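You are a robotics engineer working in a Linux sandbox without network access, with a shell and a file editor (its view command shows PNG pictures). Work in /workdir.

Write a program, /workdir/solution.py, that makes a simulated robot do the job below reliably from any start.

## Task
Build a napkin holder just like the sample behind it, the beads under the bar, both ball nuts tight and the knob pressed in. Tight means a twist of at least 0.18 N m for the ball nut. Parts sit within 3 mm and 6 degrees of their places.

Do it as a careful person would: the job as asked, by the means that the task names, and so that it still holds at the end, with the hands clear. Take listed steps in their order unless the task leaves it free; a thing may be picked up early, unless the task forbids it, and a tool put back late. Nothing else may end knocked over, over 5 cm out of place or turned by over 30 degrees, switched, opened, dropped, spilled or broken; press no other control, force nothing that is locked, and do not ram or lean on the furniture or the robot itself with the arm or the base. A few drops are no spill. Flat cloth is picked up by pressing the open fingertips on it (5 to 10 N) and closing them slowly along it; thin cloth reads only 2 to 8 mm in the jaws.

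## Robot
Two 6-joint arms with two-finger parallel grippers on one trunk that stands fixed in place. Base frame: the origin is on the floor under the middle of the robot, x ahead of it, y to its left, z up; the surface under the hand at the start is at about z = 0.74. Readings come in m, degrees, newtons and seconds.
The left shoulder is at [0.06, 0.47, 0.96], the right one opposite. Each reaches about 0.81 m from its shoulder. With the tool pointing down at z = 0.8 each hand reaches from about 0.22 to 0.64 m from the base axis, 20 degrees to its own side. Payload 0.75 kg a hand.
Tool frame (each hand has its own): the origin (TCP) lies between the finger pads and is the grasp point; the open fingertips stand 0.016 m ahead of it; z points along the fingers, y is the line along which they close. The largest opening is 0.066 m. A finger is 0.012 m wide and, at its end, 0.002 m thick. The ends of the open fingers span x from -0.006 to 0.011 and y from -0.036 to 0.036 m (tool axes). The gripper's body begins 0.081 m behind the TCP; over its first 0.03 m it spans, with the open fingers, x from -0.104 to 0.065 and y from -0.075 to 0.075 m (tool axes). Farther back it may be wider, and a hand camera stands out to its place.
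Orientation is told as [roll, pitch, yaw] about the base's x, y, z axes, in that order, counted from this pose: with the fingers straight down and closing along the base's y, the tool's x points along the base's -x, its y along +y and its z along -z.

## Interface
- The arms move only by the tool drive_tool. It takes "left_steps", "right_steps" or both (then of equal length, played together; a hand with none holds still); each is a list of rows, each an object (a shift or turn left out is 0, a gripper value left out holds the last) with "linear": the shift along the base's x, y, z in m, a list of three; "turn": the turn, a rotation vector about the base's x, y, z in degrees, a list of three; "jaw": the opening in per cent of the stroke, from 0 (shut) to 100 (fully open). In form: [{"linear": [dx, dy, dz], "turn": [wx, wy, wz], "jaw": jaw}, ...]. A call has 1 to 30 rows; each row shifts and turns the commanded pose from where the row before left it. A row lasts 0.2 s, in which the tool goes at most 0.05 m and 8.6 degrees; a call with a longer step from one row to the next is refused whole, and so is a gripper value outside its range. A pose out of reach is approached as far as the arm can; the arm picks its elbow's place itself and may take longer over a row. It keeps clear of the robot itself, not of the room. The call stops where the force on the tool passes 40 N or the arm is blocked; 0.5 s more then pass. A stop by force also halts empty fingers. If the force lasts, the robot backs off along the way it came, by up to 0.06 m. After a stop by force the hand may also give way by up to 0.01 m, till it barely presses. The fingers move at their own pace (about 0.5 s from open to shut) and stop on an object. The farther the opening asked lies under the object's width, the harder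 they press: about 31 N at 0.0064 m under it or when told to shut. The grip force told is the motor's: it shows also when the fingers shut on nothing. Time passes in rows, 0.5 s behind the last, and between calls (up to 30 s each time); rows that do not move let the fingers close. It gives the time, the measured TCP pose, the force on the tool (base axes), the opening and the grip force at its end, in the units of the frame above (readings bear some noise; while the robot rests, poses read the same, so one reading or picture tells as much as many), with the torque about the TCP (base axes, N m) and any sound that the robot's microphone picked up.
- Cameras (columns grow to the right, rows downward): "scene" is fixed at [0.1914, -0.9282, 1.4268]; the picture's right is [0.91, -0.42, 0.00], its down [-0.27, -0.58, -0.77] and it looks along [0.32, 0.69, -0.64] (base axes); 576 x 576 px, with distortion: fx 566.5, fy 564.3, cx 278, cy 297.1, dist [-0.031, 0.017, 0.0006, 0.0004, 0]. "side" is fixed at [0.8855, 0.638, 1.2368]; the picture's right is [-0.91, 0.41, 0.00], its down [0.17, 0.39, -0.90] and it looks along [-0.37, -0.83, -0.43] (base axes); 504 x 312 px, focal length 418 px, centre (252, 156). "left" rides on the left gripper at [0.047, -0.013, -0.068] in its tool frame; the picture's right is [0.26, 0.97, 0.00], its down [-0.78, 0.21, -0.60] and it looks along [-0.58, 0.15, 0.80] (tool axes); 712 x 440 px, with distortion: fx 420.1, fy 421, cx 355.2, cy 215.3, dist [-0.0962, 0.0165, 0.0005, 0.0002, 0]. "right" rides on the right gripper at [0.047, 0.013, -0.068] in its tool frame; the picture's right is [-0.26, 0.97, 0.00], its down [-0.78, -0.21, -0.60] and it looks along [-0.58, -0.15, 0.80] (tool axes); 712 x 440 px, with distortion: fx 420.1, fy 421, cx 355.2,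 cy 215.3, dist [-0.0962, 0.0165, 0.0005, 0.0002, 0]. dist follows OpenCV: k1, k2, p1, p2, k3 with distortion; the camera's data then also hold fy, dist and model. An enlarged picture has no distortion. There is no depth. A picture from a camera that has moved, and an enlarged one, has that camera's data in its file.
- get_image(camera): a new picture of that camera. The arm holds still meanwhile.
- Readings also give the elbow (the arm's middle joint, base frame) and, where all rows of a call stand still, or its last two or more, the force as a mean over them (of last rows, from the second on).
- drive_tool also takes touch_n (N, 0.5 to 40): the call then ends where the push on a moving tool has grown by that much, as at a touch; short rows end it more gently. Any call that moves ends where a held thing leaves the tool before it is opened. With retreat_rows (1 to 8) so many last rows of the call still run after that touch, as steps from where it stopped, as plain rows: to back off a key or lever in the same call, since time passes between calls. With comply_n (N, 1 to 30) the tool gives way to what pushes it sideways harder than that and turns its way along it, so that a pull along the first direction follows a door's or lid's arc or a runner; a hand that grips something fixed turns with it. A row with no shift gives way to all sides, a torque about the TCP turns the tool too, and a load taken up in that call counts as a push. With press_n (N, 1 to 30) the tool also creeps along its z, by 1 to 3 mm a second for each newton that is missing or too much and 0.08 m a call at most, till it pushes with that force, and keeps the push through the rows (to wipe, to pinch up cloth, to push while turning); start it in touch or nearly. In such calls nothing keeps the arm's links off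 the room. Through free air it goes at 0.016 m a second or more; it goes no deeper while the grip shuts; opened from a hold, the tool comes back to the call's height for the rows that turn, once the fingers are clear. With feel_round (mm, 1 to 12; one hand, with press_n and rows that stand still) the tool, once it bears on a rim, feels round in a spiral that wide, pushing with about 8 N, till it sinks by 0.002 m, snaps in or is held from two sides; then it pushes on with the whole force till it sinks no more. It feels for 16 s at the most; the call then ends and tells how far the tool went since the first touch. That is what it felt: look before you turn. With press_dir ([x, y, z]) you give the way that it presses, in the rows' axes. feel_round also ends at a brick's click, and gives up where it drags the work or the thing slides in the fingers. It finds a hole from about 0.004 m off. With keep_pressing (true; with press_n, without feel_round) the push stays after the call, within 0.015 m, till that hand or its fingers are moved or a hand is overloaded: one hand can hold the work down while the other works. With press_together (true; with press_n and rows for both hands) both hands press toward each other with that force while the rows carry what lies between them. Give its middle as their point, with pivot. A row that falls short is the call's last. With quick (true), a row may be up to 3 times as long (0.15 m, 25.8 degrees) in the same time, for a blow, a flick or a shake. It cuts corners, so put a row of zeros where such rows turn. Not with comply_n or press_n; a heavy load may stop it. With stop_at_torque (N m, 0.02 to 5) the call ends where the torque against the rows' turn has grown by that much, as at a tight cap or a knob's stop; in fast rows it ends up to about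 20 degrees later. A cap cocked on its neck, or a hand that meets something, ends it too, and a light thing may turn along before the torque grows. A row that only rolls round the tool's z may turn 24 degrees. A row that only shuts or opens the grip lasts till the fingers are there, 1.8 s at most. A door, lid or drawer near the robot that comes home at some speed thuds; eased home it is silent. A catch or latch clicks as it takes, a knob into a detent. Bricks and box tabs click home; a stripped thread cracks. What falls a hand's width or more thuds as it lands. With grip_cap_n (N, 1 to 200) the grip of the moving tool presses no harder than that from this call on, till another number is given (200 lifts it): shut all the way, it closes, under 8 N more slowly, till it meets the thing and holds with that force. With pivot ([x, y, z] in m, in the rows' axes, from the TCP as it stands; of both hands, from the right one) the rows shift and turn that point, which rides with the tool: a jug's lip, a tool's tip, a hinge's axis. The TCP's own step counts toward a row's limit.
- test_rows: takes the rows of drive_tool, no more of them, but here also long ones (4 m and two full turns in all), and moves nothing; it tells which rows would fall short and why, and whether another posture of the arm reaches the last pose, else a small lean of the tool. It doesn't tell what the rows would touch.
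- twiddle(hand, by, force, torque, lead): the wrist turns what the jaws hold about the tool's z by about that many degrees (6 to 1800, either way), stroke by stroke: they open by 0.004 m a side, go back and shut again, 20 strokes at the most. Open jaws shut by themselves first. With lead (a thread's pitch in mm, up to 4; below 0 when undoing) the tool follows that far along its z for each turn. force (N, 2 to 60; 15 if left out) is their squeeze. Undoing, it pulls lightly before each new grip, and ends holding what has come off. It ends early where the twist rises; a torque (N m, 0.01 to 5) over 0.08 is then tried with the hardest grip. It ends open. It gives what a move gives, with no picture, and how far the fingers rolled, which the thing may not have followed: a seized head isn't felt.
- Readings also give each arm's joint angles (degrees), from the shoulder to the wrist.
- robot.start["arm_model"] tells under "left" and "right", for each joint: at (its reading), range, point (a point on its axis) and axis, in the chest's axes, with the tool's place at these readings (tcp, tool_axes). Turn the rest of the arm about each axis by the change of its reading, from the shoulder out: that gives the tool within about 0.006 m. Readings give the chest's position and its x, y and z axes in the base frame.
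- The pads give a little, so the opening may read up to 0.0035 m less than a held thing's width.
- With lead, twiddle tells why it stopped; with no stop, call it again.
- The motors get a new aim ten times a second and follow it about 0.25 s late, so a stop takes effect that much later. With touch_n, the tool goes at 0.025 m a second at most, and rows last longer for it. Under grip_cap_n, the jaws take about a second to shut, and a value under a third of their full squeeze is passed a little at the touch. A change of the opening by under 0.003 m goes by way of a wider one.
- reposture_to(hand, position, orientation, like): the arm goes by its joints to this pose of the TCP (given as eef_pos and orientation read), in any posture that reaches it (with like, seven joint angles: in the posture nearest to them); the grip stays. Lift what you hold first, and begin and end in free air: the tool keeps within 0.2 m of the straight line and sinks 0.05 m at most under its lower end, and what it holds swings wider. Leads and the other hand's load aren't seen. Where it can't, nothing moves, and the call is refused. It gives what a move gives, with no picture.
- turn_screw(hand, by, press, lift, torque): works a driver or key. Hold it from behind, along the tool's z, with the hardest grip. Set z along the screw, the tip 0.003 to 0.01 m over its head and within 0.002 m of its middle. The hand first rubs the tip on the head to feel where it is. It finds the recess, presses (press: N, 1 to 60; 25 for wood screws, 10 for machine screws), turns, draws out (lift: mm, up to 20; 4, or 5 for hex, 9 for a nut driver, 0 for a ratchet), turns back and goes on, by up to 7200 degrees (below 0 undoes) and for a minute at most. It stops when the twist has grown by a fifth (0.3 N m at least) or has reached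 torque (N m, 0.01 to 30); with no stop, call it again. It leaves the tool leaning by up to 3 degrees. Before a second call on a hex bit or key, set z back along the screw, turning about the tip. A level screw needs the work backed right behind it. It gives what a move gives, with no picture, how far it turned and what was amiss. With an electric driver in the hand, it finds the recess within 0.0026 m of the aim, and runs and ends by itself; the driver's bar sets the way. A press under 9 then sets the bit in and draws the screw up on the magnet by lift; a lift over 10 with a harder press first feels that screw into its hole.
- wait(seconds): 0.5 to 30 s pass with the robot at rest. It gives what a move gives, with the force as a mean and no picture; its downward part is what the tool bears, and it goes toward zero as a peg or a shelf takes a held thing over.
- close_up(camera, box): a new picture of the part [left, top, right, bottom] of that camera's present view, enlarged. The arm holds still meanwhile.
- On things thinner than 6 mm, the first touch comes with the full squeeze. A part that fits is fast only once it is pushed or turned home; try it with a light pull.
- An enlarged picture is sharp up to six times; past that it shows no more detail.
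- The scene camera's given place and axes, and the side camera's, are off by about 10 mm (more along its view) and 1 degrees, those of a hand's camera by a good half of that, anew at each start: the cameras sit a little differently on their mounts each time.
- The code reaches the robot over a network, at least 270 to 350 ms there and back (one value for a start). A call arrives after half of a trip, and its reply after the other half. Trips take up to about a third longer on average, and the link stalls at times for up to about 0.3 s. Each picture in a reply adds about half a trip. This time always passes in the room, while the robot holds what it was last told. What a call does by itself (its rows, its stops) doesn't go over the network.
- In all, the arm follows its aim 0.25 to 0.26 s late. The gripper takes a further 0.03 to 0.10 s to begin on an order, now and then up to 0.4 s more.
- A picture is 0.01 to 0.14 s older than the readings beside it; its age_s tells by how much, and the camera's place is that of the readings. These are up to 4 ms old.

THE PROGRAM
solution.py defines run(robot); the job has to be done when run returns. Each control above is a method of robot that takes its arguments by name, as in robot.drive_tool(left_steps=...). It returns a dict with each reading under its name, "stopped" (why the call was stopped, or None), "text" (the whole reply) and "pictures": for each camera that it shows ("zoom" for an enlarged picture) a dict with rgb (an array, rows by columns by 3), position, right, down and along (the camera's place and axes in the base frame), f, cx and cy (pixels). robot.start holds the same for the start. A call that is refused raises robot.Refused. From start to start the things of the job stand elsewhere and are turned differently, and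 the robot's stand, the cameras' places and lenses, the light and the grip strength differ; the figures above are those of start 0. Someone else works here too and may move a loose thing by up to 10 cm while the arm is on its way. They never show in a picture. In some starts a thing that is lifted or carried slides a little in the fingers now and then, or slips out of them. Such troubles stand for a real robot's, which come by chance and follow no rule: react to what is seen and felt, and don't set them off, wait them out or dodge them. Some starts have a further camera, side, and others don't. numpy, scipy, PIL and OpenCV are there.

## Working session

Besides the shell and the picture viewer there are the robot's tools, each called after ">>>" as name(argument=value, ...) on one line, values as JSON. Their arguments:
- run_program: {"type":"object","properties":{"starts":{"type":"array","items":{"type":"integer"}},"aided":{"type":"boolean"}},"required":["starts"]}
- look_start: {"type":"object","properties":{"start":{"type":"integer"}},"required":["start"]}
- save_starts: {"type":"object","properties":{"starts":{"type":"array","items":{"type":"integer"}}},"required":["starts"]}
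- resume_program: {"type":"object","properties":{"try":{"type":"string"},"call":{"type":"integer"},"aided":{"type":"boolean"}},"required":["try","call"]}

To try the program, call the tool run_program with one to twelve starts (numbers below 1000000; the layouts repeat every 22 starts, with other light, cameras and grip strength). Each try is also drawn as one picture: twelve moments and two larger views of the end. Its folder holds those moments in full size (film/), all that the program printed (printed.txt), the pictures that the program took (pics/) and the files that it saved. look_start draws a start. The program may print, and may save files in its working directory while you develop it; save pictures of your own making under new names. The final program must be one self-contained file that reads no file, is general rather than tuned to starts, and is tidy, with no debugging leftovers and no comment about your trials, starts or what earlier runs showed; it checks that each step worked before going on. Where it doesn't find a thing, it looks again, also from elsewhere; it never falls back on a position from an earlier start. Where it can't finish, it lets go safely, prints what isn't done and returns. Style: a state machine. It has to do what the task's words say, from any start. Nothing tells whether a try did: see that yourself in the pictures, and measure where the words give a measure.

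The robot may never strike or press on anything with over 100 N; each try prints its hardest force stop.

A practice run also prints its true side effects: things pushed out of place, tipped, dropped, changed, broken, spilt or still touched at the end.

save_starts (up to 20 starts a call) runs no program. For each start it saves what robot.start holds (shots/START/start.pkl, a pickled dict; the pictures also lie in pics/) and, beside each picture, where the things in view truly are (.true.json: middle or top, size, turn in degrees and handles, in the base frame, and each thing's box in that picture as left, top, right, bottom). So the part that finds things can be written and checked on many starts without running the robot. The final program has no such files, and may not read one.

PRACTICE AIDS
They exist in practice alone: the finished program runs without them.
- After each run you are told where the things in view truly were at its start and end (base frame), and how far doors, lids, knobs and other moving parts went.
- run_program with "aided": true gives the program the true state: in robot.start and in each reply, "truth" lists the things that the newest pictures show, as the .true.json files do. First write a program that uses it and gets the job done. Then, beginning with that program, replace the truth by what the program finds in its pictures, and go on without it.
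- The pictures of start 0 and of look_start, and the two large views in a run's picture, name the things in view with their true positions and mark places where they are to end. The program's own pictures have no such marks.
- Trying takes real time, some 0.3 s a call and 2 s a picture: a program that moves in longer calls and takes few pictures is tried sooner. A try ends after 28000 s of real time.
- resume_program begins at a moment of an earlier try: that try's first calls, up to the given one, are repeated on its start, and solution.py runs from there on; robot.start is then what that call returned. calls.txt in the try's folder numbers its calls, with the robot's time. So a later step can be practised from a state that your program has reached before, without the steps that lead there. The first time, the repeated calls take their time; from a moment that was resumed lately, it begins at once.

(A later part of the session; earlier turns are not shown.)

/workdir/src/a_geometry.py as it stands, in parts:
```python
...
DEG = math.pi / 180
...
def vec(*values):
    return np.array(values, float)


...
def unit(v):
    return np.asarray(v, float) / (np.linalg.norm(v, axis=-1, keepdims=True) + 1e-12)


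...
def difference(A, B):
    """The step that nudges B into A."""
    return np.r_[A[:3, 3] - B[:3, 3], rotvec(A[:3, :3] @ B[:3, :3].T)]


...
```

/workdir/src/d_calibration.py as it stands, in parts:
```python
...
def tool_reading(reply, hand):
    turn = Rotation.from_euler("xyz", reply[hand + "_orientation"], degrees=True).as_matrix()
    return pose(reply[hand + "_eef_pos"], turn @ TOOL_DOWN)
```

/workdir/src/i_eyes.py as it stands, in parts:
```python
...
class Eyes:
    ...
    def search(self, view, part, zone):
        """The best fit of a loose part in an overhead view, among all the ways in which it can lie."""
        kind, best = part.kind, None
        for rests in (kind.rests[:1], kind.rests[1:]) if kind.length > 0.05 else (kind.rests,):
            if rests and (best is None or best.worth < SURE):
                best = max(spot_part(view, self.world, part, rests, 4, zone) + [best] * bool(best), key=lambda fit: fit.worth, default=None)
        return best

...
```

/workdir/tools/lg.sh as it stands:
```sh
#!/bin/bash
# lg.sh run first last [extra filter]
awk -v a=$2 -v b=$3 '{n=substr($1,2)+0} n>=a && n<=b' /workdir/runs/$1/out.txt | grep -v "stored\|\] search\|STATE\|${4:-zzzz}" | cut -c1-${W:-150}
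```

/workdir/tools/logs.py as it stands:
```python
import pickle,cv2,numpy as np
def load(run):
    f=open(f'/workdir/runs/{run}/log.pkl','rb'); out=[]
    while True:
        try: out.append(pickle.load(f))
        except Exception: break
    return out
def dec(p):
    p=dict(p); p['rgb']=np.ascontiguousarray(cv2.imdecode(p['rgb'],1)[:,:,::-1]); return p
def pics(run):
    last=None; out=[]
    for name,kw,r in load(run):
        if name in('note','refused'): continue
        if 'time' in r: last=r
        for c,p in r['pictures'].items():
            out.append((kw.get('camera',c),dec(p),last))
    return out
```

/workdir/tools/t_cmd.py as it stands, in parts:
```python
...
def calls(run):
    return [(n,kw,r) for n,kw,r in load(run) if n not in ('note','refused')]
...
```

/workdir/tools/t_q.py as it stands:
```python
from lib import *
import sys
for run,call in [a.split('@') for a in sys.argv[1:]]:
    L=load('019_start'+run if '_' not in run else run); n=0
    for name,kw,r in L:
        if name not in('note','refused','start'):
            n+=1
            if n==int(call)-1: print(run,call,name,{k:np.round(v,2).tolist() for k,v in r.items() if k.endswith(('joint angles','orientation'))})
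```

```bash
cd /workdir/tools; cat > t_piv.py <<'E'
from lib import *
import re
for run in ('019_start1','019_start11','019_start20','019_start21'):
    L=load(run); calls=[(name,kw,r) for name,kw,r in L if name not in('note','refused','start')]
    grip=None
    for l in open('/workdir/runs/%s/out.txt'%run):
        m=re.match(r'\[(\d+)\] grip',l)
        if m: grip=int(m.group(1))
        m=re.search(r'\[(\d+)\] hold (.*?) \[\(.*\)\] \[(.*)\]',l)
        if m and grip:
            if 'spindle' in m.group(2):
                v=np.array(m.group(3).split(),float)
                hand='left' if 'left_steps' in calls[grip-1][1] else 'right'
                A=tool_reading(calls[grip-1][2],hand); B=tool_reading(calls[grip][2],hand)
                x=unit(A[:3,0]*vec(1,1,0)); d=difference(B,A)
                sh=vec(0.06,0.47 if hand=='left' else -0.47,0); rad=unit((A[:3,3]-sh)*vec(1,1,0))
                print(run[4:],grip,hand,'tilt %.0f'%(math.asin(-A[2,0])/DEG),'z %.0f'%(A[2,3]*1e3),'dx %.1f dz %.1f'%(d[:3]@x*1e3,d[2]*1e3),'rad %.1f'%(d[:3]@rad*1e3),'roty %.1f'%(d[3:]@A[:3,1]/DEG),'pivot %.0f'%v[4], 'shift %.1f %.1f'%(v[0],v[2]))
            grip=None
E
python3 t_piv.py
```

```text
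start1 144 right tilt 30 z 806 dx 5.7 dz 0.6 rad -5.7 roty 2.0 pivot -10 shift -1.9 1.0
start1 166 right tilt 20 z 813 dx 3.3 dz 4.6 rad -3.3 roty 1.5 pivot -7 shift -1.2 1.4
start1 189 right tilt 42 z 804 dx 3.0 dz 3.3 rad -3.0 roty 1.2 pivot -6 shift -1.5 0.9
start1 220 right tilt 42 z 804 dx 4.1 dz 2.0 rad -4.3 roty 1.5 pivot -5 shift -0.9 -0.2
start1 251 left tilt 17 z 800 dx 6.0 dz 12.2 rad -6.5 roty 1.3 pivot -4 shift 0.9 -0.3
start1 271 left tilt 26 z 808 dx 5.3 dz 11.4 rad -6.1 roty 1.2 pivot -4 shift 0.1 -0.2
start1 299 left tilt 25 z 798 dx -1.8 dz 13.7 rad -6.0 roty -0.7 pivot 1 shift -0.1 0.5
start1 320 left tilt 18 z 811 dx 7.2 dz 13.0 rad -7.4 roty 1.3 pivot -5 shift -1.6 0.8
start1 385 right tilt 21 z 804 dx 6.8 dz 0.6 rad -6.9 roty 2.2 pivot -10 shift -2.6 2.0
start11 303 left tilt 11 z 801 dx 6.3 dz 10.9 rad -6.3 roty 1.6 pivot -7 shift 0.2 -0.7
start11 329 left tilt 11 z 810 dx 7.0 dz 9.6 rad -6.9 roty 2.1 pivot -11 shift -2.6 -0.3
start11 351 left tilt 11 z 811 dx 6.7 dz 9.4 rad -6.8 roty 1.7 pivot -7 shift -1.5 0.9
start11 375 right tilt 8 z 807 dx 6.7 dz 7.3 rad -6.9 roty 2.2 pivot -1 shift 0.0 0.2
start11 408 right tilt 40 z 812 dx 4.8 dz 0.4 rad -4.8 roty 2.0 pivot -10 shift -1.6 1.0
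start11 434 left tilt 26 z 801 dx 6.2 dz 6.2 rad -5.8 roty 1.5 pivot -10 shift -1.4 0.4
start11 459 right tilt 7 z 808 dx 7.0 dz 5.9 rad -7.2 roty 2.2 pivot -4 shift -0.2 0.2
start11 482 left tilt 26 z 810 dx 7.0 dz 6.8 rad -5.9 roty 1.5 pivot -8 shift -2.5 1.7
start11 507 left tilt 27 z 810 dx 5.7 dz 8.8 rad -5.8 roty 1.7 pivot -2 shift 0.9 0.5
start11 562 left tilt 53 z 805 dx -0.6 dz 15.2 rad -1.5 roty -0.5 pivot 1 shift 0.1 1.2
start11 588 left tilt 38 z 797 dx -0.4 dz 11.2 rad -3.2 roty -0.4 pivot 1 shift 2.1 4.0
start20 111 right tilt 18 z 800 dx 6.2 dz 1.3 rad -6.2 roty 2.2 pivot -14 shift -1.6 0.4
start20 140 right tilt 12 z 798 dx 6.7 dz 4.2 rad -6.7 roty 2.0 pivot -2 shift 5.7 0.1
start20 171 right tilt 18 z 799 dx 6.5 dz 1.3 rad -6.5 roty 2.1 pivot -18 shift -0.5 0.4
start20 197 right tilt 28 z 824 dx 5.7 dz 1.5 rad -5.8 roty 2.1 pivot -8 shift -3.9 2.2
start20 229 right tilt 28 z 797 dx 5.3 dz 0.6 rad -5.3 roty 2.0 pivot -14 shift -1.7 0.4
start20 380 right tilt 12 z 799 dx 6.7 dz 5.2 rad -6.7 roty 1.8 pivot -12 shift -0.4 0.2
start21 131 right tilt 28 z 800 dx 5.9 dz 2.6 rad -5.9 roty 1.9 pivot -5 shift 0.6 1.6
start21 154 right tilt 27 z 797 dx 5.1 dz 2.9 rad -5.1 roty 1.8 pivot -11 shift -0.4 -0.5
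start21 187 right tilt 12 z 797 dx 6.0 dz 4.5 rad -6.1 roty 1.5 pivot -14 shift -1.1 0.2
start21 213 right tilt 40 z 799 dx 4.2 dz 1.5 rad -4.2 roty 1.7 pivot -2 shift 0.1 -0.2
start21 240 left tilt 28 z 802 dx 3.9 dz 6.9 rad -4.5 roty 1.2 pivot -1 shift 0.6 -0.3
start21 385 left tilt 40 z 801 dx -3.8 dz 13.0 rad -4.7 roty -1.3 pivot 1 shift 1.0 0.5
start21 411 left tilt 17 z 801 dx 6.4 dz 12.0 rad -6.4 roty 1.6 pivot -4 shift -0.5 1.1
start21 436 left tilt 40 z 800 dx -1.6 dz 13.6 rad -3.3 roty -0.6 pivot 1 shift 1.0 0.4
```

```bash
cd /workdir; W=150 tools/lg.sh 019_start1 320 364 "settle\|\] go" | head -40; echo; W=150 tools/lg.sh 019_start1 404 463 "settle\|\] go" | head -60
```

```text
[320] grip 11.4 24.2 [ 0.62 -0.01 -0.17  0.03 -0.04  0.26] [-0.2  0.7  3.4]
[323] look left base 0.92/157/1
[323] hold dark spindle [(0.89, 106)] [-1.64  0.25  0.84 -0.64 -4.75  0.18]
[325] look left base 0.96/92/1
[325] hold dark spindle [(0.87, 106)] [-0.19  0.03  0.33  0.07  0.17 -0.02]
[332] sink [ 1.33 -0.77 -1.06] [ 0.9 -1.3  4.5] 0.0
[333] sink [ 1.61 -2.08 -1.48] [ 0.6 -2.9  6.7] 2.5
[337] look left base 0.97/119/9
[337] hold dark spindle [(0.89, 101)] [-1.16 -0.04  0.31  0.37 -3.19 -0.06]
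[345] sink [ 0.22  0.82 -0.83] [ 5.3 -7.9 -0.9] 0.0
[346] sink [-0.24  2.24 -0.92] [-0.5  1.  -1.3] 2.5
[347] sink [-1.03  1.98 -1.19] [ 2.6 -4.3  0.1] 5.0
[348] sink [-0.97  2.11 -1.19] [ 2.1 -4.8  0.3] 7.5
[351] look left base 0.96/87/1
[351] hold dark spindle [(0.91, 92)] [-0.77 -0.07 -0.15  0.09 -3.61 -0.  ]
[360] sink [-5.18 16.1   1.49] [  5.6 -10.1  -1.9] 0.0
[361] sink [-4.99 15.91  0.01] [ 3.7 -6.  -0.5] 0.0
[362] sink [-4.88 15.76 -0.03] [ 5.6 -9.2  2. ] 2.5
[363] sink [-5.01 15.93 -0.35] [ 5.5 -8.8  3.2] 5.0
[364] sink [-5.61 16.85 -0.17] [-0.2 -0.3  2.9] 7.5

[405] look left rack 0.96/91/1
[405] refind name plate 0.95 0.96/74 [ 0.52  0.41 -0.1  -0.02 -0.24  0.1 ]
[411] down [ 1.89 -0.5   0.16 -0.01 -0.28  0.02] [-0.2 -0.8  1.4]
[412] grip 4.9 23.3 [ 1.16 -0.5  -0.09 -0.32 -0.08 -0.01] [ 0.6 -0.1  7.3]
[415] look left base 0.89/124/8
[415] hold name plate [(0.95, 49)] [-0.72  0.18 -0.03 -0.26 -0.2  -0.67]
[417] look left base 0.89/75/1
[417] hold name plate [(0.96, 48)] [ 0.12  0.2   0.44 -0.32  0.6  -0.21]
[423] sink [ 0.37 -0.72  0.24] [-1.   2.2  2.4] 0.0
[424] sink [-0.71  2.13 -5.93] [-3.7  7.9  2.5] 2.5
[427] in [ 0.64  0.98  0.42 -0.09  0.01  0.31] [ 1.2 -2.5  6.3]
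[427] before [ 295.98 -142.55  797.87]
[428] push 20 [ 295.89 -142.89  798.3 ] [ 1.2 -6.4 15.2]
[429] eased [ 295.72 -142.77  797.63] [-2.5  4.4  2.6]
[432] look left base 0.92/78/10
[432] inspect name plate 0.87 0.90/100 [-0.13  0.79  4.25 -4.75 -1.01  0.39]
[432] CHECK name plate 4.2
[436] look right base 0.82/173/2
[440] down [-0.34 -0.4  -0.19  0.05  0.27  0.05] [0.2 0.  1.9]
[441] push 20 [ 301.11 -168.52  811.66] [ 0.   0.9 12.1]
[442] eased [ 301.28 -168.58  811.73] [ 0.  -1.4  6.2]
[444] look right base 0.80/157/1
[444] inspect name plate 0.88 0.95/99 [ 1.05 -1.63  4.57 -0.34  0.05  0.15]
[444] CHECK name plate 4.6
[446] look right base 0.83/179/1
[450] down [-0.18  0.6  -0.12 -0.11  0.11 -0.1 ] [ 1.  -1.   0.6]
[451] push 20 [ 301.24 -170.31  811.67] [-0.2  0.9 12.7]
[452] eased [ 301.5  -170.24  812.02] [-0.3 -2.4  3.8]
[454] look right base 0.80/158/1
[454] inspect name plate 0.89 0.94/90 [ 1.11 -1.38  3.84  0.37  0.37  0.18]
[454] CHECK name plate 3.8
[456] look right base 0.82/184/1
[459] down [ 0.23  0.76 -0.31 -0.14 -0.03 -0.01] [1.2 0.7 1. ]
[460] push 20 [ 301.99 -170.21  811.21] [-0.2  0.  14.7]
[461] eased [ 302.18 -169.83  811.96] [-1.  -2.5  8.7]
[463] look right base 0.81/158/1
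[463] inspect name plate 0.88 0.95/100 [ 0.96 -1.41  4.26 -0.43 -0.19 -0.19]
[463] CHECK name plate 4.3
```

```bash
cd /workdir; for s in 6 13 16 18 21 11; do n=$(grep -n "MOVE name plate.*True" runs/019_start$s/out.txt | head -1 | cut -d: -f1); tail -n +$n runs/019_start$s/out.txt | grep "\] in \|before\|push\|CHECK name\|  !" | head -4 | cut -c1-100; done; python3 tools/t_z.py 019_start1 200 1 3 325 337 351 432 444 463 2>&1 | tail -1; cd tools; python3 t_q.py 1@345 1@361; grep "^\[35[2-9]\]\|^\[34[0-4]\]" ../runs/019_start1/out.txt
```

```text
[412]   ! left None {'stops so far': '1, the hardest at 40 N'} [-0.4 -0.1 -1.6] w 20.9
[413]   ! left None {'stops so far': '1, the hardest at 40 N'} [ 1.1 -0.5  0.8] w 14.9
[415]   ! left None {'stops so far': '1, the hardest at 40 N'} [ 1.4 -0.7  2.3] w 14.9
[416]   ! left None {'stops so far': '1, the hardest at 40 N'} [-0.1 -0.3  0.9] w 14.9
[670] in [-0.95 -0.49  0.97 -0.35 -0.05  0.03] [-0.2 -1.5  7.6]
[670] before [403.01 -28.51 796.96]
[671] push 20 [402.92 -28.5  795.4 ] [ 2.4 -6.5 15.3]
[675] CHECK name plate 0.3
[519] in [-2.24  0.02  0.26  1.15 -0.06  0.17] [2.9 0.8 3.3]
[519] before [ 396.25 -175.48  796.86]
[520] push 20 [ 395.63 -176.24  793.63] [ 2.6  0.5 13.3]
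[524] CHECK name plate -3.3
[453] in [-0.22  0.78  0.4  -0.04 -0.2  -0.04] [1.4 1.  5.8]
[453] before [ 392.95 -169.36  795.47]
[454] push 20 [ 392.7  -169.59  794.71] [ 1.5  0.5 15.5]
[458] CHECK name plate -0.0
[499] in [ 1.19  0.58 -0.81 -0.06 -0.29  0.01] [-0.2 -1.7  3.4]
[499] before [ 431.36 -192.6   796.64]
[500] push 20 [ 431.17 -192.5   796.22] [ 4.   1.2 15.7]
[504] CHECK name plate 0.3
[620] in [-0.23  0.55  0.67  0.18  0.13 -0.01] [-1.9  2.7  2.9]
[620] before [420.08 -43.9  798.8 ]
[621] push 20 [420.17 -43.96 797.05] [ 2.3 -4.2 11.8]
[625] CHECK name plate -0.9
1 345 drive_tool {'left_orientation': [1.7, -10.2, -68.7], 'left_joint angles': [56.7, 63.3, 0.0, 29.4, 0.5, 77.1, -12.0], 'right_orientation': [1.9, -2.1, -93.4], 'right_joint angles': [-26.5, -27.9, 0.0, 118.2, -1.2, 87.1, 66.9]}
1 361 drive_tool {'left_orientation': [2.3, -6.6, -68.2], 'left_joint angles': [56.7, 61.7, 0.0, 32.7, -0.9, 78.7, -11.2], 'right_orientation': [1.9, -2.1, -93.4], 'right_joint angles': [-26.5, -27.9, 0.0, 118.2, -1.1, 87.1, 66.9]}
[344]   settle 7 [ 0.37 -0.25  1.98] [-0.04 -0.2   0.11]
[359]   settle 7 [  2.55 -12.39 -36.92] [-0.6  -0.33  0.35]
```

View /workdir/view/out.png

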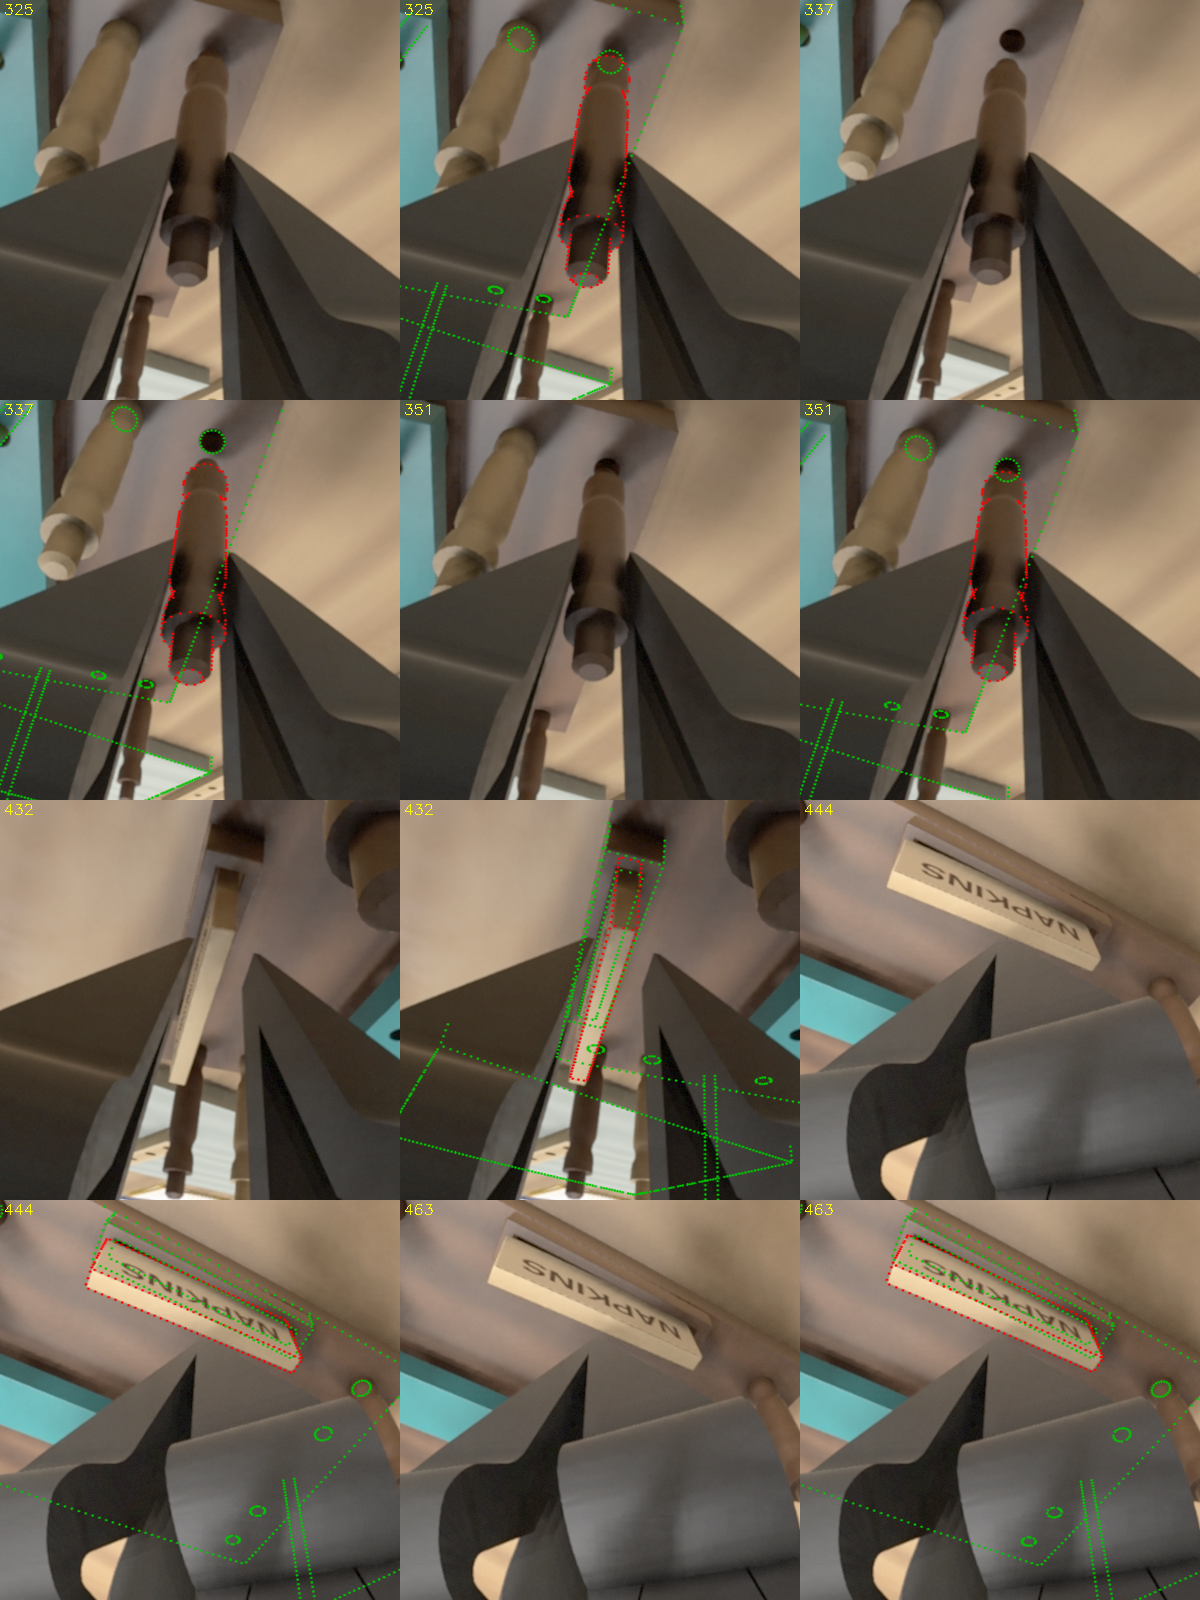

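```bash
cd /workdir/tools; cat t_calls.py | head -20; python3 t_calls.py 019_start1 338 361 | cut -c1-190
```

```text
"""t_calls.py run first last [hand]: commanded shift and measured change per call"""
import sys, pickle, numpy as np
np.set_printoptions(linewidth=220, suppress=True, precision=1)
run, a, b = sys.argv[1], int(sys.argv[2]), int(sys.argv[3])
f = open(f"/workdir/runs/{run}/log.pkl", "rb"); n = -1; last = {}
while True:
    try: name, kw, r = pickle.load(f)
    except EOFError: break
    if name in ("note", "refused"): continue
    n += 1
    hand = "left" if "left_steps" in kw or kw.get("hand") == "left" else "right"
    if a <= n <= b and "left_eef_pos" in r and name != "start":
        rows = kw.get(hand + "_steps", [])
        lin = np.sum([x.get("linear", [0, 0, 0]) for x in rows] + [[0, 0, 0]], 0) * 1e3; tr = np.sum([x.get("turn", [0, 0, 0]) for x in rows] + [[0, 0, 0]], 0)
        d = (np.array(r[hand + "_eef_pos"]) - last[hand + "_eef_pos"]) * 1e3
        print(n, hand[0], len(rows), "cmd", lin, tr, "got", d, "q", np.delete(np.array(r[hand + "_joint angles"]), 2), "F", np.array(r[hand + "_force"]), "w%.1f" % (r[hand + "_gripper_width"] * 1e3), "t%.1f" % r["time"], r["stopped"] or "")
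        if len(sys.argv) > 4: print("    ", [l for l in r["text"].split("\n") if not l.startswith(("left_", "right_", "chest", "time"))])
    if "left_eef_pos" in r: last = r
338 l 8 cmd [-1.4  1.6 -1.9] [3.4 0.5 0.3] got [-1.9  2.2 -8.3] q [ 56.8  64.   28.8   0.3  77.5 -12.4] F [ 3.6 -6.8  4.2] w11.4 t658.1 
339 l 8 cmd [ 0.9 -0.5  4.9] [-0.4 -0.2  0.5] got [0.7 0.8 0. ] q [ 56.7  63.7  29.3   0.1  77.3 -11.9] F [ 4.2 -8.3  1.6] w11.4 t660.6 
340 l 8 cmd [ 0.1 -1.   3.5] [-0.4 -0.1  0.1] got [0.1 0.1 0. ] q [ 56.6  63.7  29.4   0.4  77.1 -12.1] F [ 3.3 -5.9 -0.4] w11.4 t663.0 
341 l 8 cmd [-0.  -0.9  3.6] [-0.2 -0.2  0.1] got [ 1.1 -2.2  8.3] q [ 56.7  63.7  27.9   0.2  78.1 -11.4] F [ 3.2 -5.9 -0.6] w11.4 t665.5 
342 l 8 cmd [-0.6  0.2 -0.9] [-0.1 -0.  -0.2] got [-1.3  1.6 -7.5] q [ 56.8  63.6  29.5   0.2  77.1 -11.9] F [ 5.4 -8.5 -0.6] w11.4 t667.9 
343 l 8 cmd [ 0.5 -0.6  3.3] [-0.3 -0.1  0.1] got [-0.4 -0.7  0.3] q [ 56.8  63.4  29.8   0.1  76.7 -11.9] F [ 5.7 -9.1  0.1] w11.4 t670.3 
344 l 8 cmd [ 0.3 -0.3  3. ] [-0.2 -0.   0.1] got [ 0.9 -0.2  3.7] q [ 56.7  63.3  29.4   0.5  77.1 -12. ] F [ 5.6 -9.2 -0.5] w11.4 t672.8 
345 l 4 cmd [-0.1 -0.  -7.5] [0. 0. 0.] got [ 0.2 -0.2 -5.4] q [ 56.6  63.1  30.7   0.5  75.6 -12.1] F [ 5.3 -7.9 -0.9] w11.4 t674.4 
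346 l 2 cmd [-0.6  1.  -3.3] [ 0.4  0.2 -0. ] got [-0.3  1.3  0.1] q [ 56.6  62.9  31.1   0.4  75.7 -12. ] F [-0.5  1.  -1.3] w11.4 t675.6 
347 l 2 cmd [-0.6  1.  -3.3] [ 0.4  0.2 -0. ] got [-0.6 -0.5  0.1] q [ 56.6  62.9  31.2   0.6  75.7 -12.1] F [ 2.6 -4.3  0.1] w11.4 t676.9 
348 l 2 cmd [-0.7  1.  -3.3] [ 0.4  0.2 -0. ] got [0.1 0.3 0. ] q [ 56.6  62.9  31.2   0.6  75.7 -12.1] F [ 2.1 -4.8  0.3] w11.4 t678.1 
349 l 6 cmd [ 0.2  0.  18. ] [0. 0. 0.] got [-1.5  3.3  8.1] q [ 56.6  62.9  29.4   0.5  78.6 -12.1] F [-1.9  3.3 -1.6] w11.4 t680.2 
350 l 5 cmd [  1.6  -0.8 -17.9] [ 0.5 -0.1 -0.2] got [ 1.9 -4.1 -5.8] q [ 56.8  63.5  29.5   0.2  76.9 -12. ] F [ 1.6 -3.1  1.1] w11.4 t682.0 
352 l 8 cmd [ 0.6 -1.9  5. ] [3.2 0.9 0.2] got [1.1 1.3 9.8] q [ 56.7  69.1  16.2  -0.3  86.3 -12. ] F [-3.4  4.   0.8] w11.4 t683.7 
353 l 8 cmd [-0.7 -2.5 -4.1] [1.1 0.3 0.5] got [-0.5  3.2  7.5] q [ 56.7  69.2  14.5  -0.6  88.6 -11.9] F [-1.6  2.5  0.5] w11.4 t684.7 
354 l 8 cmd [-0.  -3.7 -7.1] [0.4 0.1 0.4] got [-0.1  0.3  7.7] q [ 56.7  69.2  13.   -0.6  89.9 -11.9] F [-1.5  1.6  0.6] w11.4 t685.8 
355 l 8 cmd [  0.1  -4.  -11.4] [0.5 0.2 0.4] got [-1.   1.6  0.2] q [ 56.7  69.2  12.9  -0.6  90.6 -11.9] F [-0.7  0.5  0.2] w11.4 t686.8 
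356 l 8 cmd [  0.8  -5.1 -11.5] [0.2 0.  0.4] got [-0.2  1.6  0.9] q [ 56.7  69.4  12.5  -0.8  91.3 -11.7] F [ 1.4 -1.  -1.8] w11.4 t687.9 
357 l 8 cmd [  1.1  -6.5 -11.5] [-0.  -0.1  0.3] got [-0.4  1.3  6.4] q [ 56.7  68.6  12.7  -0.9  91.9 -11.4] F [ 2.1 -2.  -2.4] w11.4 t688.9 
358 l 8 cmd [  1.2  -7.2 -15.3] [-0.1 -0.   0.2] got [-0.7  1.3  8.6] q [ 56.7  67.5  13.2  -0.9  92.3 -11.4] F [ 0.7 -1.2 -2. ] w11.4 t689.9 
359 l 8 cmd [  1.4  -7.3 -20.2] [0. 0. 0.] got [-1.7  2.5  5.7] q [ 56.7  66.8  13.5  -0.9  93.4 -11.4] F [-0.7 -0.1 -1.8] w11.4 t691.0 
360 l 19 cmd [ -0.3   1.7 -52.3] [0. 0. 0.] got [ -1.3   1.2 -47. ] q [ 56.7  61.7  32.7  -0.9  78.7 -11.2] F [  5.6 -10.1  -1.9] w11.4 t695.6 
361 l 3 cmd [-0. -0. -5.] [0. 0. 0.] got [ 0.3 -0.3 -1.4] q [ 56.7  61.4  33.6  -0.9  77.9 -11.2] F [ 3.7 -6.  -0.5] w11.4 t697.0 
```

```bash
cd /workdir; sed -n '/^def slot_shape/,/^def /p;/^def plate_shape/,/^def /p;/^def knob_shape/,/^def /p;/^def nut_shape/,/^def /p;/^def bar_shape/,/^def /p;/^def rail_shape/,/^def /p' src/c_shapes.py; RAW=1 python3 tools/t_z.py 019_start1 120 3 2 444 432 2>&1 | tail -1; ls runs/019_start1 | grep -v snap; ls runs/019_start1/film
```

```text
def slot_shape():
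    shape = Shape().box(mm(-40, -7.4, 0), mm(40, 7.4, 11.8), bottom=False)
    for k in (-1, 1):
        shape.line(mm(-35.5, 3.5 * k, 11.8), mm(35.5, 3.5 * k, 11.8), UP, UP, darker=vec(0, -k, 0))
        shape.line(mm(35.5 * k, -3.5, 11.8), mm(35.5 * k, 3.5, 11.8), UP, UP, darker=vec(-k, 0, 0))
    return shape


def base_shape():
def rail_shape():
    return strip_shape(75, 11, [(0, 3.6), (-31, 4.2), (31, 4.2), (-60, 4.2), (60, 4.2)])


def bar_shape():
def bar_shape():
    return strip_shape(94, 12, [(0, 3.6), (-80, 3.8), (80, 3.8)])


def plate_shape():
def plate_shape():
    return Shape().box(mm(-35, -3, -14), mm(35, 3, 14))


def nut_shape():
def nut_shape():
    shape = Shape().ball(mm(0, 0, 0), 12.5 * MM, -10.3 * MM).round(mm((7, -12.5), (7, -10.4)), step=0.0005)
    shape.circle(mm(0, 0, -12.5), 7 * MM, -1, n=28).circle(mm(0, 0, -12.5), 3.2 * MM, -1, hole=True)
    for k in (-1, 1):
        shape.post(12.5 * MM, 0, 7 * MM * k, top_radius=10.4 * MM).post(10.4 * MM, 7 * MM * k, 12 * MM * k, top_radius=4.5 * MM)
    return shape


def knob_shape():
def knob_shape():
    shape = Shape().round(mm((3, -8), (4, -7), (4, 0)))
    shape.round(mm((8, 0), (8, 3), (5, 6), (5, 10), (11, 13), (11, 20.5), (10.3, 22.2), (8.5, 23)))
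    outward = vec(1, 0, 0)
    shape.rim(0, 8 * MM, -UP, outward).rim(13 * MM, 11 * MM, vec(1, 0, -2), outward)
    shape.rim(22.6 * MM, 9.8 * MM, vec(1, 0, 2), vec(2, 0, 1))
    return shape.post(11 * MM, 13 * MM, 22.5 * MM).post(8 * MM, 0, 3 * MM).post(4.5 * MM, -8 * MM, 13 * MM)


def finger_edges(width):
calls.txt
film
film.png
log.pkl
out.txt
pics
printed.txt
solution.py
00_0s.png
01_34s.png
02_75s.png
03_101s.png
04_138s.png
05_198s.png
06_282s.png
07_401s.png
08_562s.png
09_663s.png
10_779s.png
11_901s.png
```

View /workdir/view/out.png

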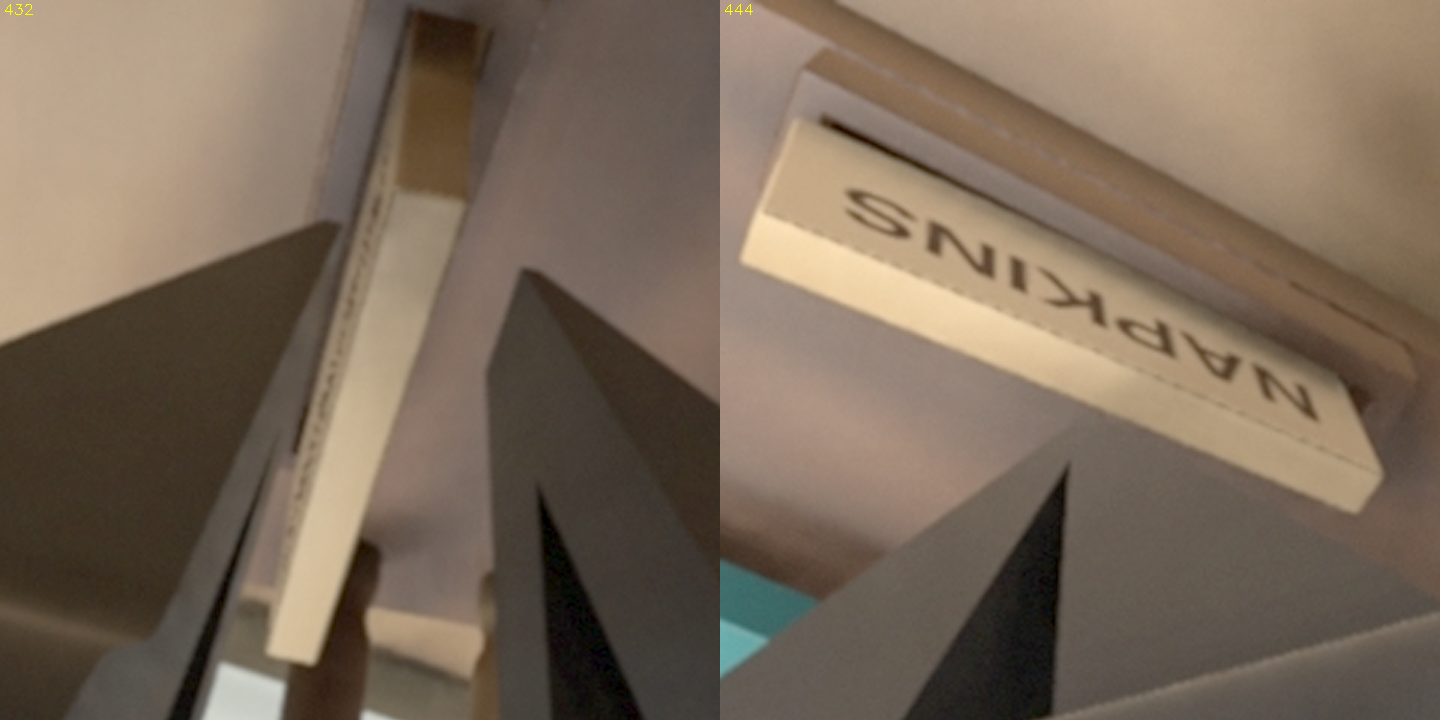

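```bash
cd /workdir; tail -c 600 runs/019_start1/printed.txt; cd tools; cat > t_pl.py <<'E'
from lib import *
for run in ('019_start1','019_start13','019_start21','019_start16'):
    L=load(run); n=0; out=[]
    for name,kw,r in L:
        if name not in('note','refused','start'):
            n+=1
            t=r.get('truth') or []
            t=t.get('things',[]) if isinstance(t,dict) else t
            for x in t:
                if 'plate' in x['name']: out.append((n,x))
    print(run,out[-1:] )
E
python3 t_pl.py; cd ..; python3 tools/t_calls.py 019_start1 422 441 | cut -c1-170
```

```text
a bead is not where it was
the left hand cannot get there
the name plate does not go all the way down
Not done: name plate, rail, rail, collar, collar, ball nut, ball nut, knob
019_start1 []
019_start13 []
019_start21 []
019_start16 []
422 l 8 cmd [-0.2 -0.7  1.2] [0. 0. 0.] got [-0.1 -0.5  3.5] q [69.4 61.4 38.  -0.4 59.7 -0.3] F [-0.1  0.2  0.7] w4.8 t825.2 
423 l 5 cmd [ -0.2  -0.1 -11. ] [0. 0. 0.] got [ 0.1 -0.7 -7.9] q [69.4 61.8 38.7 -0.4 58.2 -0.3] F [-1.   2.2  2.4] w4.8 t827.0 
424 l 2 cmd [-0.6  1.5 -3.8] [0.5 0.2 0. ] got [-1.   2.3 -5.6] q [69.4 61.9 39.5 -0.4 58.  -0.3] F [-3.7  7.9  2.5] w4.8 t828.3 
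425 l 2 cmd [-0.  -0.  -2.1] [0. 0. 0.] got [ 0.3 -0.8 -0.6] q [69.3 62.  39.5 -0.4 57.6 -0.3] F [-0.2 -1.2  1.3] w4.8 t829.5 
426 l 2 cmd [-0.  -0.  -1.6] [0. 0. 0.] got [ 0.1 -0.4 -0.4] q [69.3 62.  39.6 -0.4 57.4 -0.3] F [-1.4  2.5  2. ] w4.8 t830.8 
427 l 2 cmd [-0.  -0.  -1.2] [0. 0. 0.] got [ 0.1 -0.1 -0.8] q [69.3 62.  39.8 -0.4 57.1 -0.3] F [ 1.2 -2.5  6.3] w4.8 t832.0 
428 l 5 cmd [ -4.2  10.9 -25. ] [3.1 1.2 0. ] got [-0.1  0.  -0.1] q [69.3 61.9 39.9 -0.3 56.9 -0.4] F [ 1.2 -6.4 15.2] w4.8 t833.9 
429 l 3 cmd [  5.  -13.   30.1] [-3.8 -1.4 -0. ] got [0.2 0.  0.2] q [69.3 62.1 39.7 -0.2 57.1 -0.4] F [-2.5  4.4  2.6] w4.8 t835.3 
430 l 1 cmd [0. 0. 0.] [0 0 0] got [ 0.4  0.3 -1.1] q [69.3 62.2 39.6 -0.2 57.1 -0.4] F [-2.3  7.6  1.4] w14.1 t836.5 
431 l 2 cmd [ 1.2 -3.3 36.8] [-1.5 -0.3  0.5] got [ 0.2  1.6 14.9] q [69.3 61.1 38.8 -0.5 59.5 -0.3] F [ 0.  -0.5 -2.8] w14.1 t837.8 
433 l 30 cmd [-37.3 729.6 211.4] [ -1.4  22.4 163.5] got [-30.6 720.2 242.5] q [-24.4 -25.7 115.7  -3.6  88.5  70.6] F [1.8 0.7 0.6] w14.1 t845.4 
434 l 2 cmd [-7.1  1.4 -1.3] [-0.1  0.2  1.9] got [-7.6  1.5 -0.7] q [-25.5 -26.8 116.6  -3.6  88.9  71.2] F [2.3 1.8 2.3] w14.1 t846.6 
435 r 23 cmd [  49.9  424.  -198.1] [ -4.1  -0.6 153.3] got [  50.4  418.7 -199.9] q [ 52.2  17.6 108.4  -0.9  51.3  -6.4] F [-1.  -2.4  1.5] w0.0 t852.1 
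437 r 5 cmd [ -9.2  -8.3 -22.8] [-1.2  1.2 -0.6] got [ -6.9  -5.5 -19.8] q [ 52.4  19.3 110.2  -0.7  49.   -6.1] F [0.6 0.5 1.2] w0.0 t854.5 
438 r 8 cmd [2.1 3.  2. ] [ 0.7 -0.5  0.2] got [1.3 2.3 2.4] q [ 52.3  19.  110.2  -0.3  48.6  -6.7] F [ 1.  -0.3  1.8] w0.0 t856.9 
439 r 8 cmd [ 0.8  0.7 -0.1] [0. 0. 0.] got [ 1.5  1.2 -0.5] q [ 52.3  19.3 109.7  -0.3  48.7  -6.7] F [1.1 0.3 2.2] w0.0 t859.3 
440 r 5 cmd [ -0.1   0.1 -19.9] [0. 0. 0.] got [ -0.8  -0.7 -19.9] q [ 52.3  21.7 110.7  -0.3  45.5  -6.7] F [0.2 0.  1.9] w0.0 t861.2 
441 r 5 cmd [ -5.7  -7.5 -10.7] [-1.6  1.2 -0. ] got [-3.  -1.3 -2.9] q [ 52.5  21.9 111.   -0.3  45.4  -6.4] F [ 0.   0.9 12.1] w0.0 t863.0 
```

```bash
cd /workdir; python3 -c "
import cv2
im=cv2.imread('runs/019_start1/film.png'); print(im.shape); h,w=im.shape[:2]
cv2.imwrite('view/out.png',im[int(h*0.5):])"
```

```text
(1000, 1280, 3)
```

View /workdir/view/out.png

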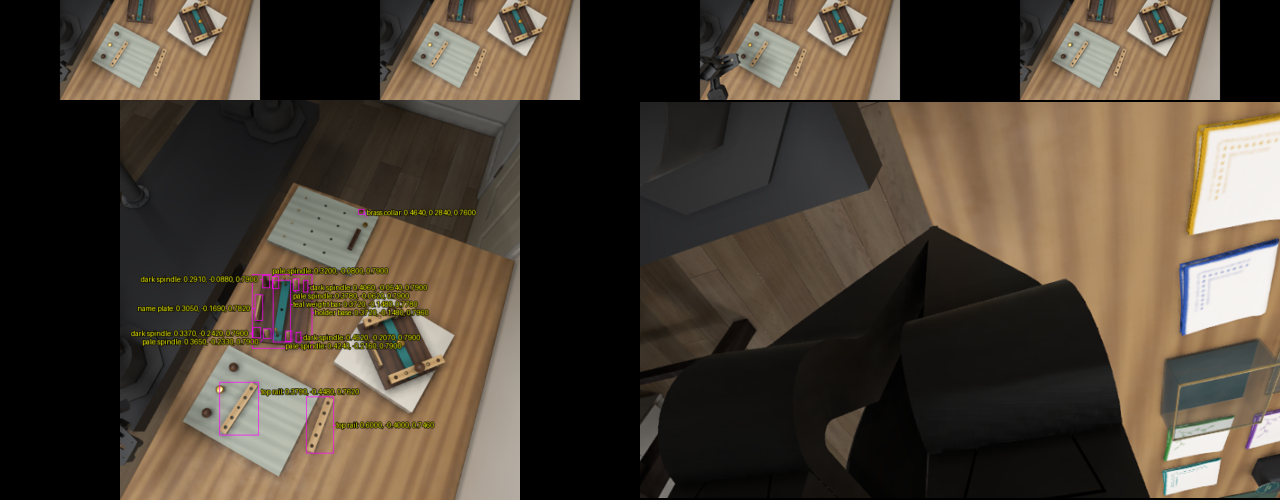

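```bash
cd /workdir; python3 tools/t_calls.py 019_start1 352 352 x | tail -1 | cut -c1-400; F="settle\|\] go"; echo == 20; W=130 tools/lg.sh 019_start20 384 440 "$F" | head -24;  echo == 16@621; W=130 tools/lg.sh 019_start16 545 622 "$F\|look\|hold" | head -24
```

```text
     ['left hand out of reach, approached as far as the arm can: row 1 (row 1: joint 2 at its end (1 is at the shoulder); short by 0.009 m and 2.0 degrees)', "left joints allow a turn about the tool's z of: [160.0, -180.0]"]
== 20
[385] look right base 0.90/290/1 tray 1.00/79/0
[385] MOVE dark spindle right 0.0/4.3 False [ 0.41 -0.24  1.02] [ 0.43 -0.14  0.79]
[387] look right
[387] hold dark spindle [(0.3, 40), (0.63, 51)] [ 1.31  0.54 13.16  0.43  4.45 -0.05]
[387] TROUBLE the dark spindle has slid in the fingers
[389] look right base 0.89/218/0 tray 1.00/79/0
[389] MOVE dark spindle right 0.0/4.3 False [ 0.41 -0.24  1.  ] [ 0.46 -0.14  0.79]
[391] look right
[391] hold dark spindle [(0.58, 46), (0.85, 61)] [ 1.07 -0.01 15.74 -0.78 -1.99  0.04]
[391] TROUBLE the dark spindle has slid in the fingers
[393] look right base 0.90/212/0 tray 1.00/81/0
[393] MOVE dark spindle right 0.0/4.3 False [ 0.4  -0.25  0.99] [ 0.46 -0.14  0.79]
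[395] look right
[395] hold dark spindle [(0.78, 58), (0.79, 58)] [-0.08  0.22  1.21  0.   -1.01  0.01]
[395] TROUBLE the dark spindle has slid in the fingers
[397] look right base 0.91/197/0 tray 1.00/81/0
[397] MOVE dark spindle right 0.0/4.3 False [ 0.4  -0.24  0.99] [ 0.46 -0.14  0.79]
[399] look right
[399] hold dark spindle [(0.87, 58)] [-0.13 -0.08  1.28  0.18  0.01 -0.  ]
[399] TROUBLE the dark spindle has slid in the fingers
[401] look right base 0.90/217/0 tray 1.00/79/0
[401] MOVE dark spindle right 0.0/4.3 False [ 0.4  -0.24  0.99] [ 0.46 -0.14  0.79]
[403] look right
[403] hold dark spindle [(0.9, 59)] [-0.3  -0.1   0.67  0.03  0.15  0.  ]
== 16@621
[545] sink [ 0.39 -0.05 -0.62] [-0.1 -1.3  8.9] 0.0
[554] sink [-0.08  0.39 -1.04] [ 1.1 -0.1  5.7] 0.0
[555] sink [ 0.16  0.48 -0.65] [ 2.4  0.8 10.7] 2.5
[560] sink [-1.14  0.86 -0.91] [-0.3 -0.5 10.2] 0.0
[567] sink [ 0.03 -0.84 -0.63] [ 0.8 -0.8  6.8] 0.0
[574] sink [ 1.88 -0.11 -0.54] [ 0.8 -1.2  6.8] 0.0
[581] sink [-0.56 -0.11 -0.47] [ 1.  -0.5  5.4] 0.0
[582] sink [-0.76 -0.22 -1.06] [-0.1 -0.3  7.5] 2.5
[592] sink [ 1.   -1.74 -0.78] [-0.1 -0.8  8.8] 0.0
[601] sink [ 1.22  1.52 -0.58] [0.8 0.2 7.5] 0.0
[608] sink [-0.5  -1.87 -0.64] [0.1 0.1 8.4] 0.0
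[613] sink [ 1.75  1.08 -0.61] [3.2 0.1 8.4] 0.0
[619] sink [-2.34  1.19 -0.85] [-0.1 -1.5  7.6] 0.0
[621] TROUBLE the rail does not go in
```

```bash
cd /workdir; F="settle\|\] go"; echo == 6@168; W=150 tools/lg.sh 019_start6 160 170 "settle" | head -12; echo == 18@522; W=130 tools/lg.sh 019_start18 518 575 "$F" | head -40
```

```text
== 6@168
[161] go left [0.42 0.15 0.84] room 21 1 2
[163] look left
[163] refind dark spindle 0.92 0.93/158 [ 0.43  0.33  0.15  0.05  0.23 -0.  ]
[168]   ! left stopped in row 8 (left hand): the force on the tool passed its limit at 40 N (the readings are from after the stop); the commanded pose
[169]   ! left None {'stops so far': '1, the hardest at 40 N'} [ 0.2 -1.   4.4] w 22.0
[170]   ! left None {'stops so far': '1, the hardest at 40 N'} [ 0.8 -0.7  1.4] w 22.0
== 18@522
[519] look right rack 0.88/110/4
[519] inspect rail 0.82 0.83/185 [-0.82  0.57 -0.43 -0.14 -1.46 -0.06]
[519] CHECK rail -0.4
[519] MOVE collar left 0.5/1.2 True [0.55 0.26 0.74] [ 0.3  -0.11  0.84]
[522] look left
[522] refind collar 0.01 0.01/109 [ 0.29  0.11  0.01 -0.02  0.11 -0.  ]
[522] TROUBLE a collar is not where it was
[533] confirm base 0.84/937 [-0.86  1.74 -3.03  0.48 -0.06  0.1 ]
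[533] confirm rack 0.91/343 [ 0.37  1.27 -2.59 -0.13  0.11  0.02]
[533] confirm tray 1.00/243 [ 0.37  0.18 -0.16  0.07  0.15 -0.02]
[533] MOVE collar left 0.4/1.0 True [0.58 0.19 0.74] [ 0.3  -0.11  0.84]
[535] look left
[535] refind collar 0.94 0.94/112 [ 0.18  0.32 -0.17 -0.24  0.05  0.  ]
[538] down [-0.87  1.54 -0.46  0.41  0.3   0.23] [-2.6  0.8  3.8]
[539] grip 14.1 33.0 [-0.41  1.85 -0.34  0.26  0.39  0.33] [-0.7  0.4  4.5]
[542] look left base 0.85/210/1
[542] hold collar [(1.0, 66)] [-0.53  0.14 -0.06  0.1  -0.25 -0.05]
[544] look left base 0.91/135/4
[544] hold collar [(0.94, 66)] [ 0.03 -0.04 -0.04  0.03 -0.28 -0.01]
[548] sink [ 0.3  -0.16 -3.44] [0.5 0.6 1.1] 0.0
[549] sink [ 0.37  0.51 -5.56] [ 0.9 -2.7  2.3] 2.5
[551] in [ 0.42  0.96 -0.6   0.07 -0.25 -0.04] [ 1.  -2.5  2.7]
[553]   ! left stopped in row 2 (left hand): the held thing left the tool; the commanded pose is now the measured one {'stopped in
[553] TROUBLE stopped in row 2 (left hand): the held thing left the tool; the commanded pose is now the measured one
[564] confirm base 0.82/932 [-1.97  3.04 -6.19  0.29  0.14 -0.18]
[564] confirm rack 0.91/340 [-0.26  1.1  -2.34 -0.17  0.13  0.07]
[564] confirm tray 1.00/245 [ 0.2   0.01  0.05  0.06  0.17 -0.01]
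[566] look right base 0.80/215/1 rack 0.92/235/3
[566] inspect collar 0.85 0.86/83 [ 0.04 -0.2   0.43  0.61 -0.54 -0.  ]
[566] CHECK collar 0.4
[566] MOVE collar right 3.4/4.0 True [0.32 0.04 0.74] [ 0.46 -0.09  0.84]
[568] look right
[568] refind collar 0.81 0.82/112 [-2.59 -0.87  0.15  1.39 -0.32  0.04]
[571] down [-0.48 -1.   -1.92 -0.52  0.14 -0.13] [-0.8 -3.9  2.6]
[572] grip 14.8 32.9 [-1.38 -0.47 -1.92 -0.56  0.18 -0.07] [ 1.1 -0.5  4.7]
[573] TROUBLE the collar cannot be put there as it is held
[575] look right base 0.71/155/2 tray 0.98/87/0
[575] MOVE collar right 0.0/6.8 False [ 0.3  -0.15  1.01] [ 0.39 -0.28  0.76]
```

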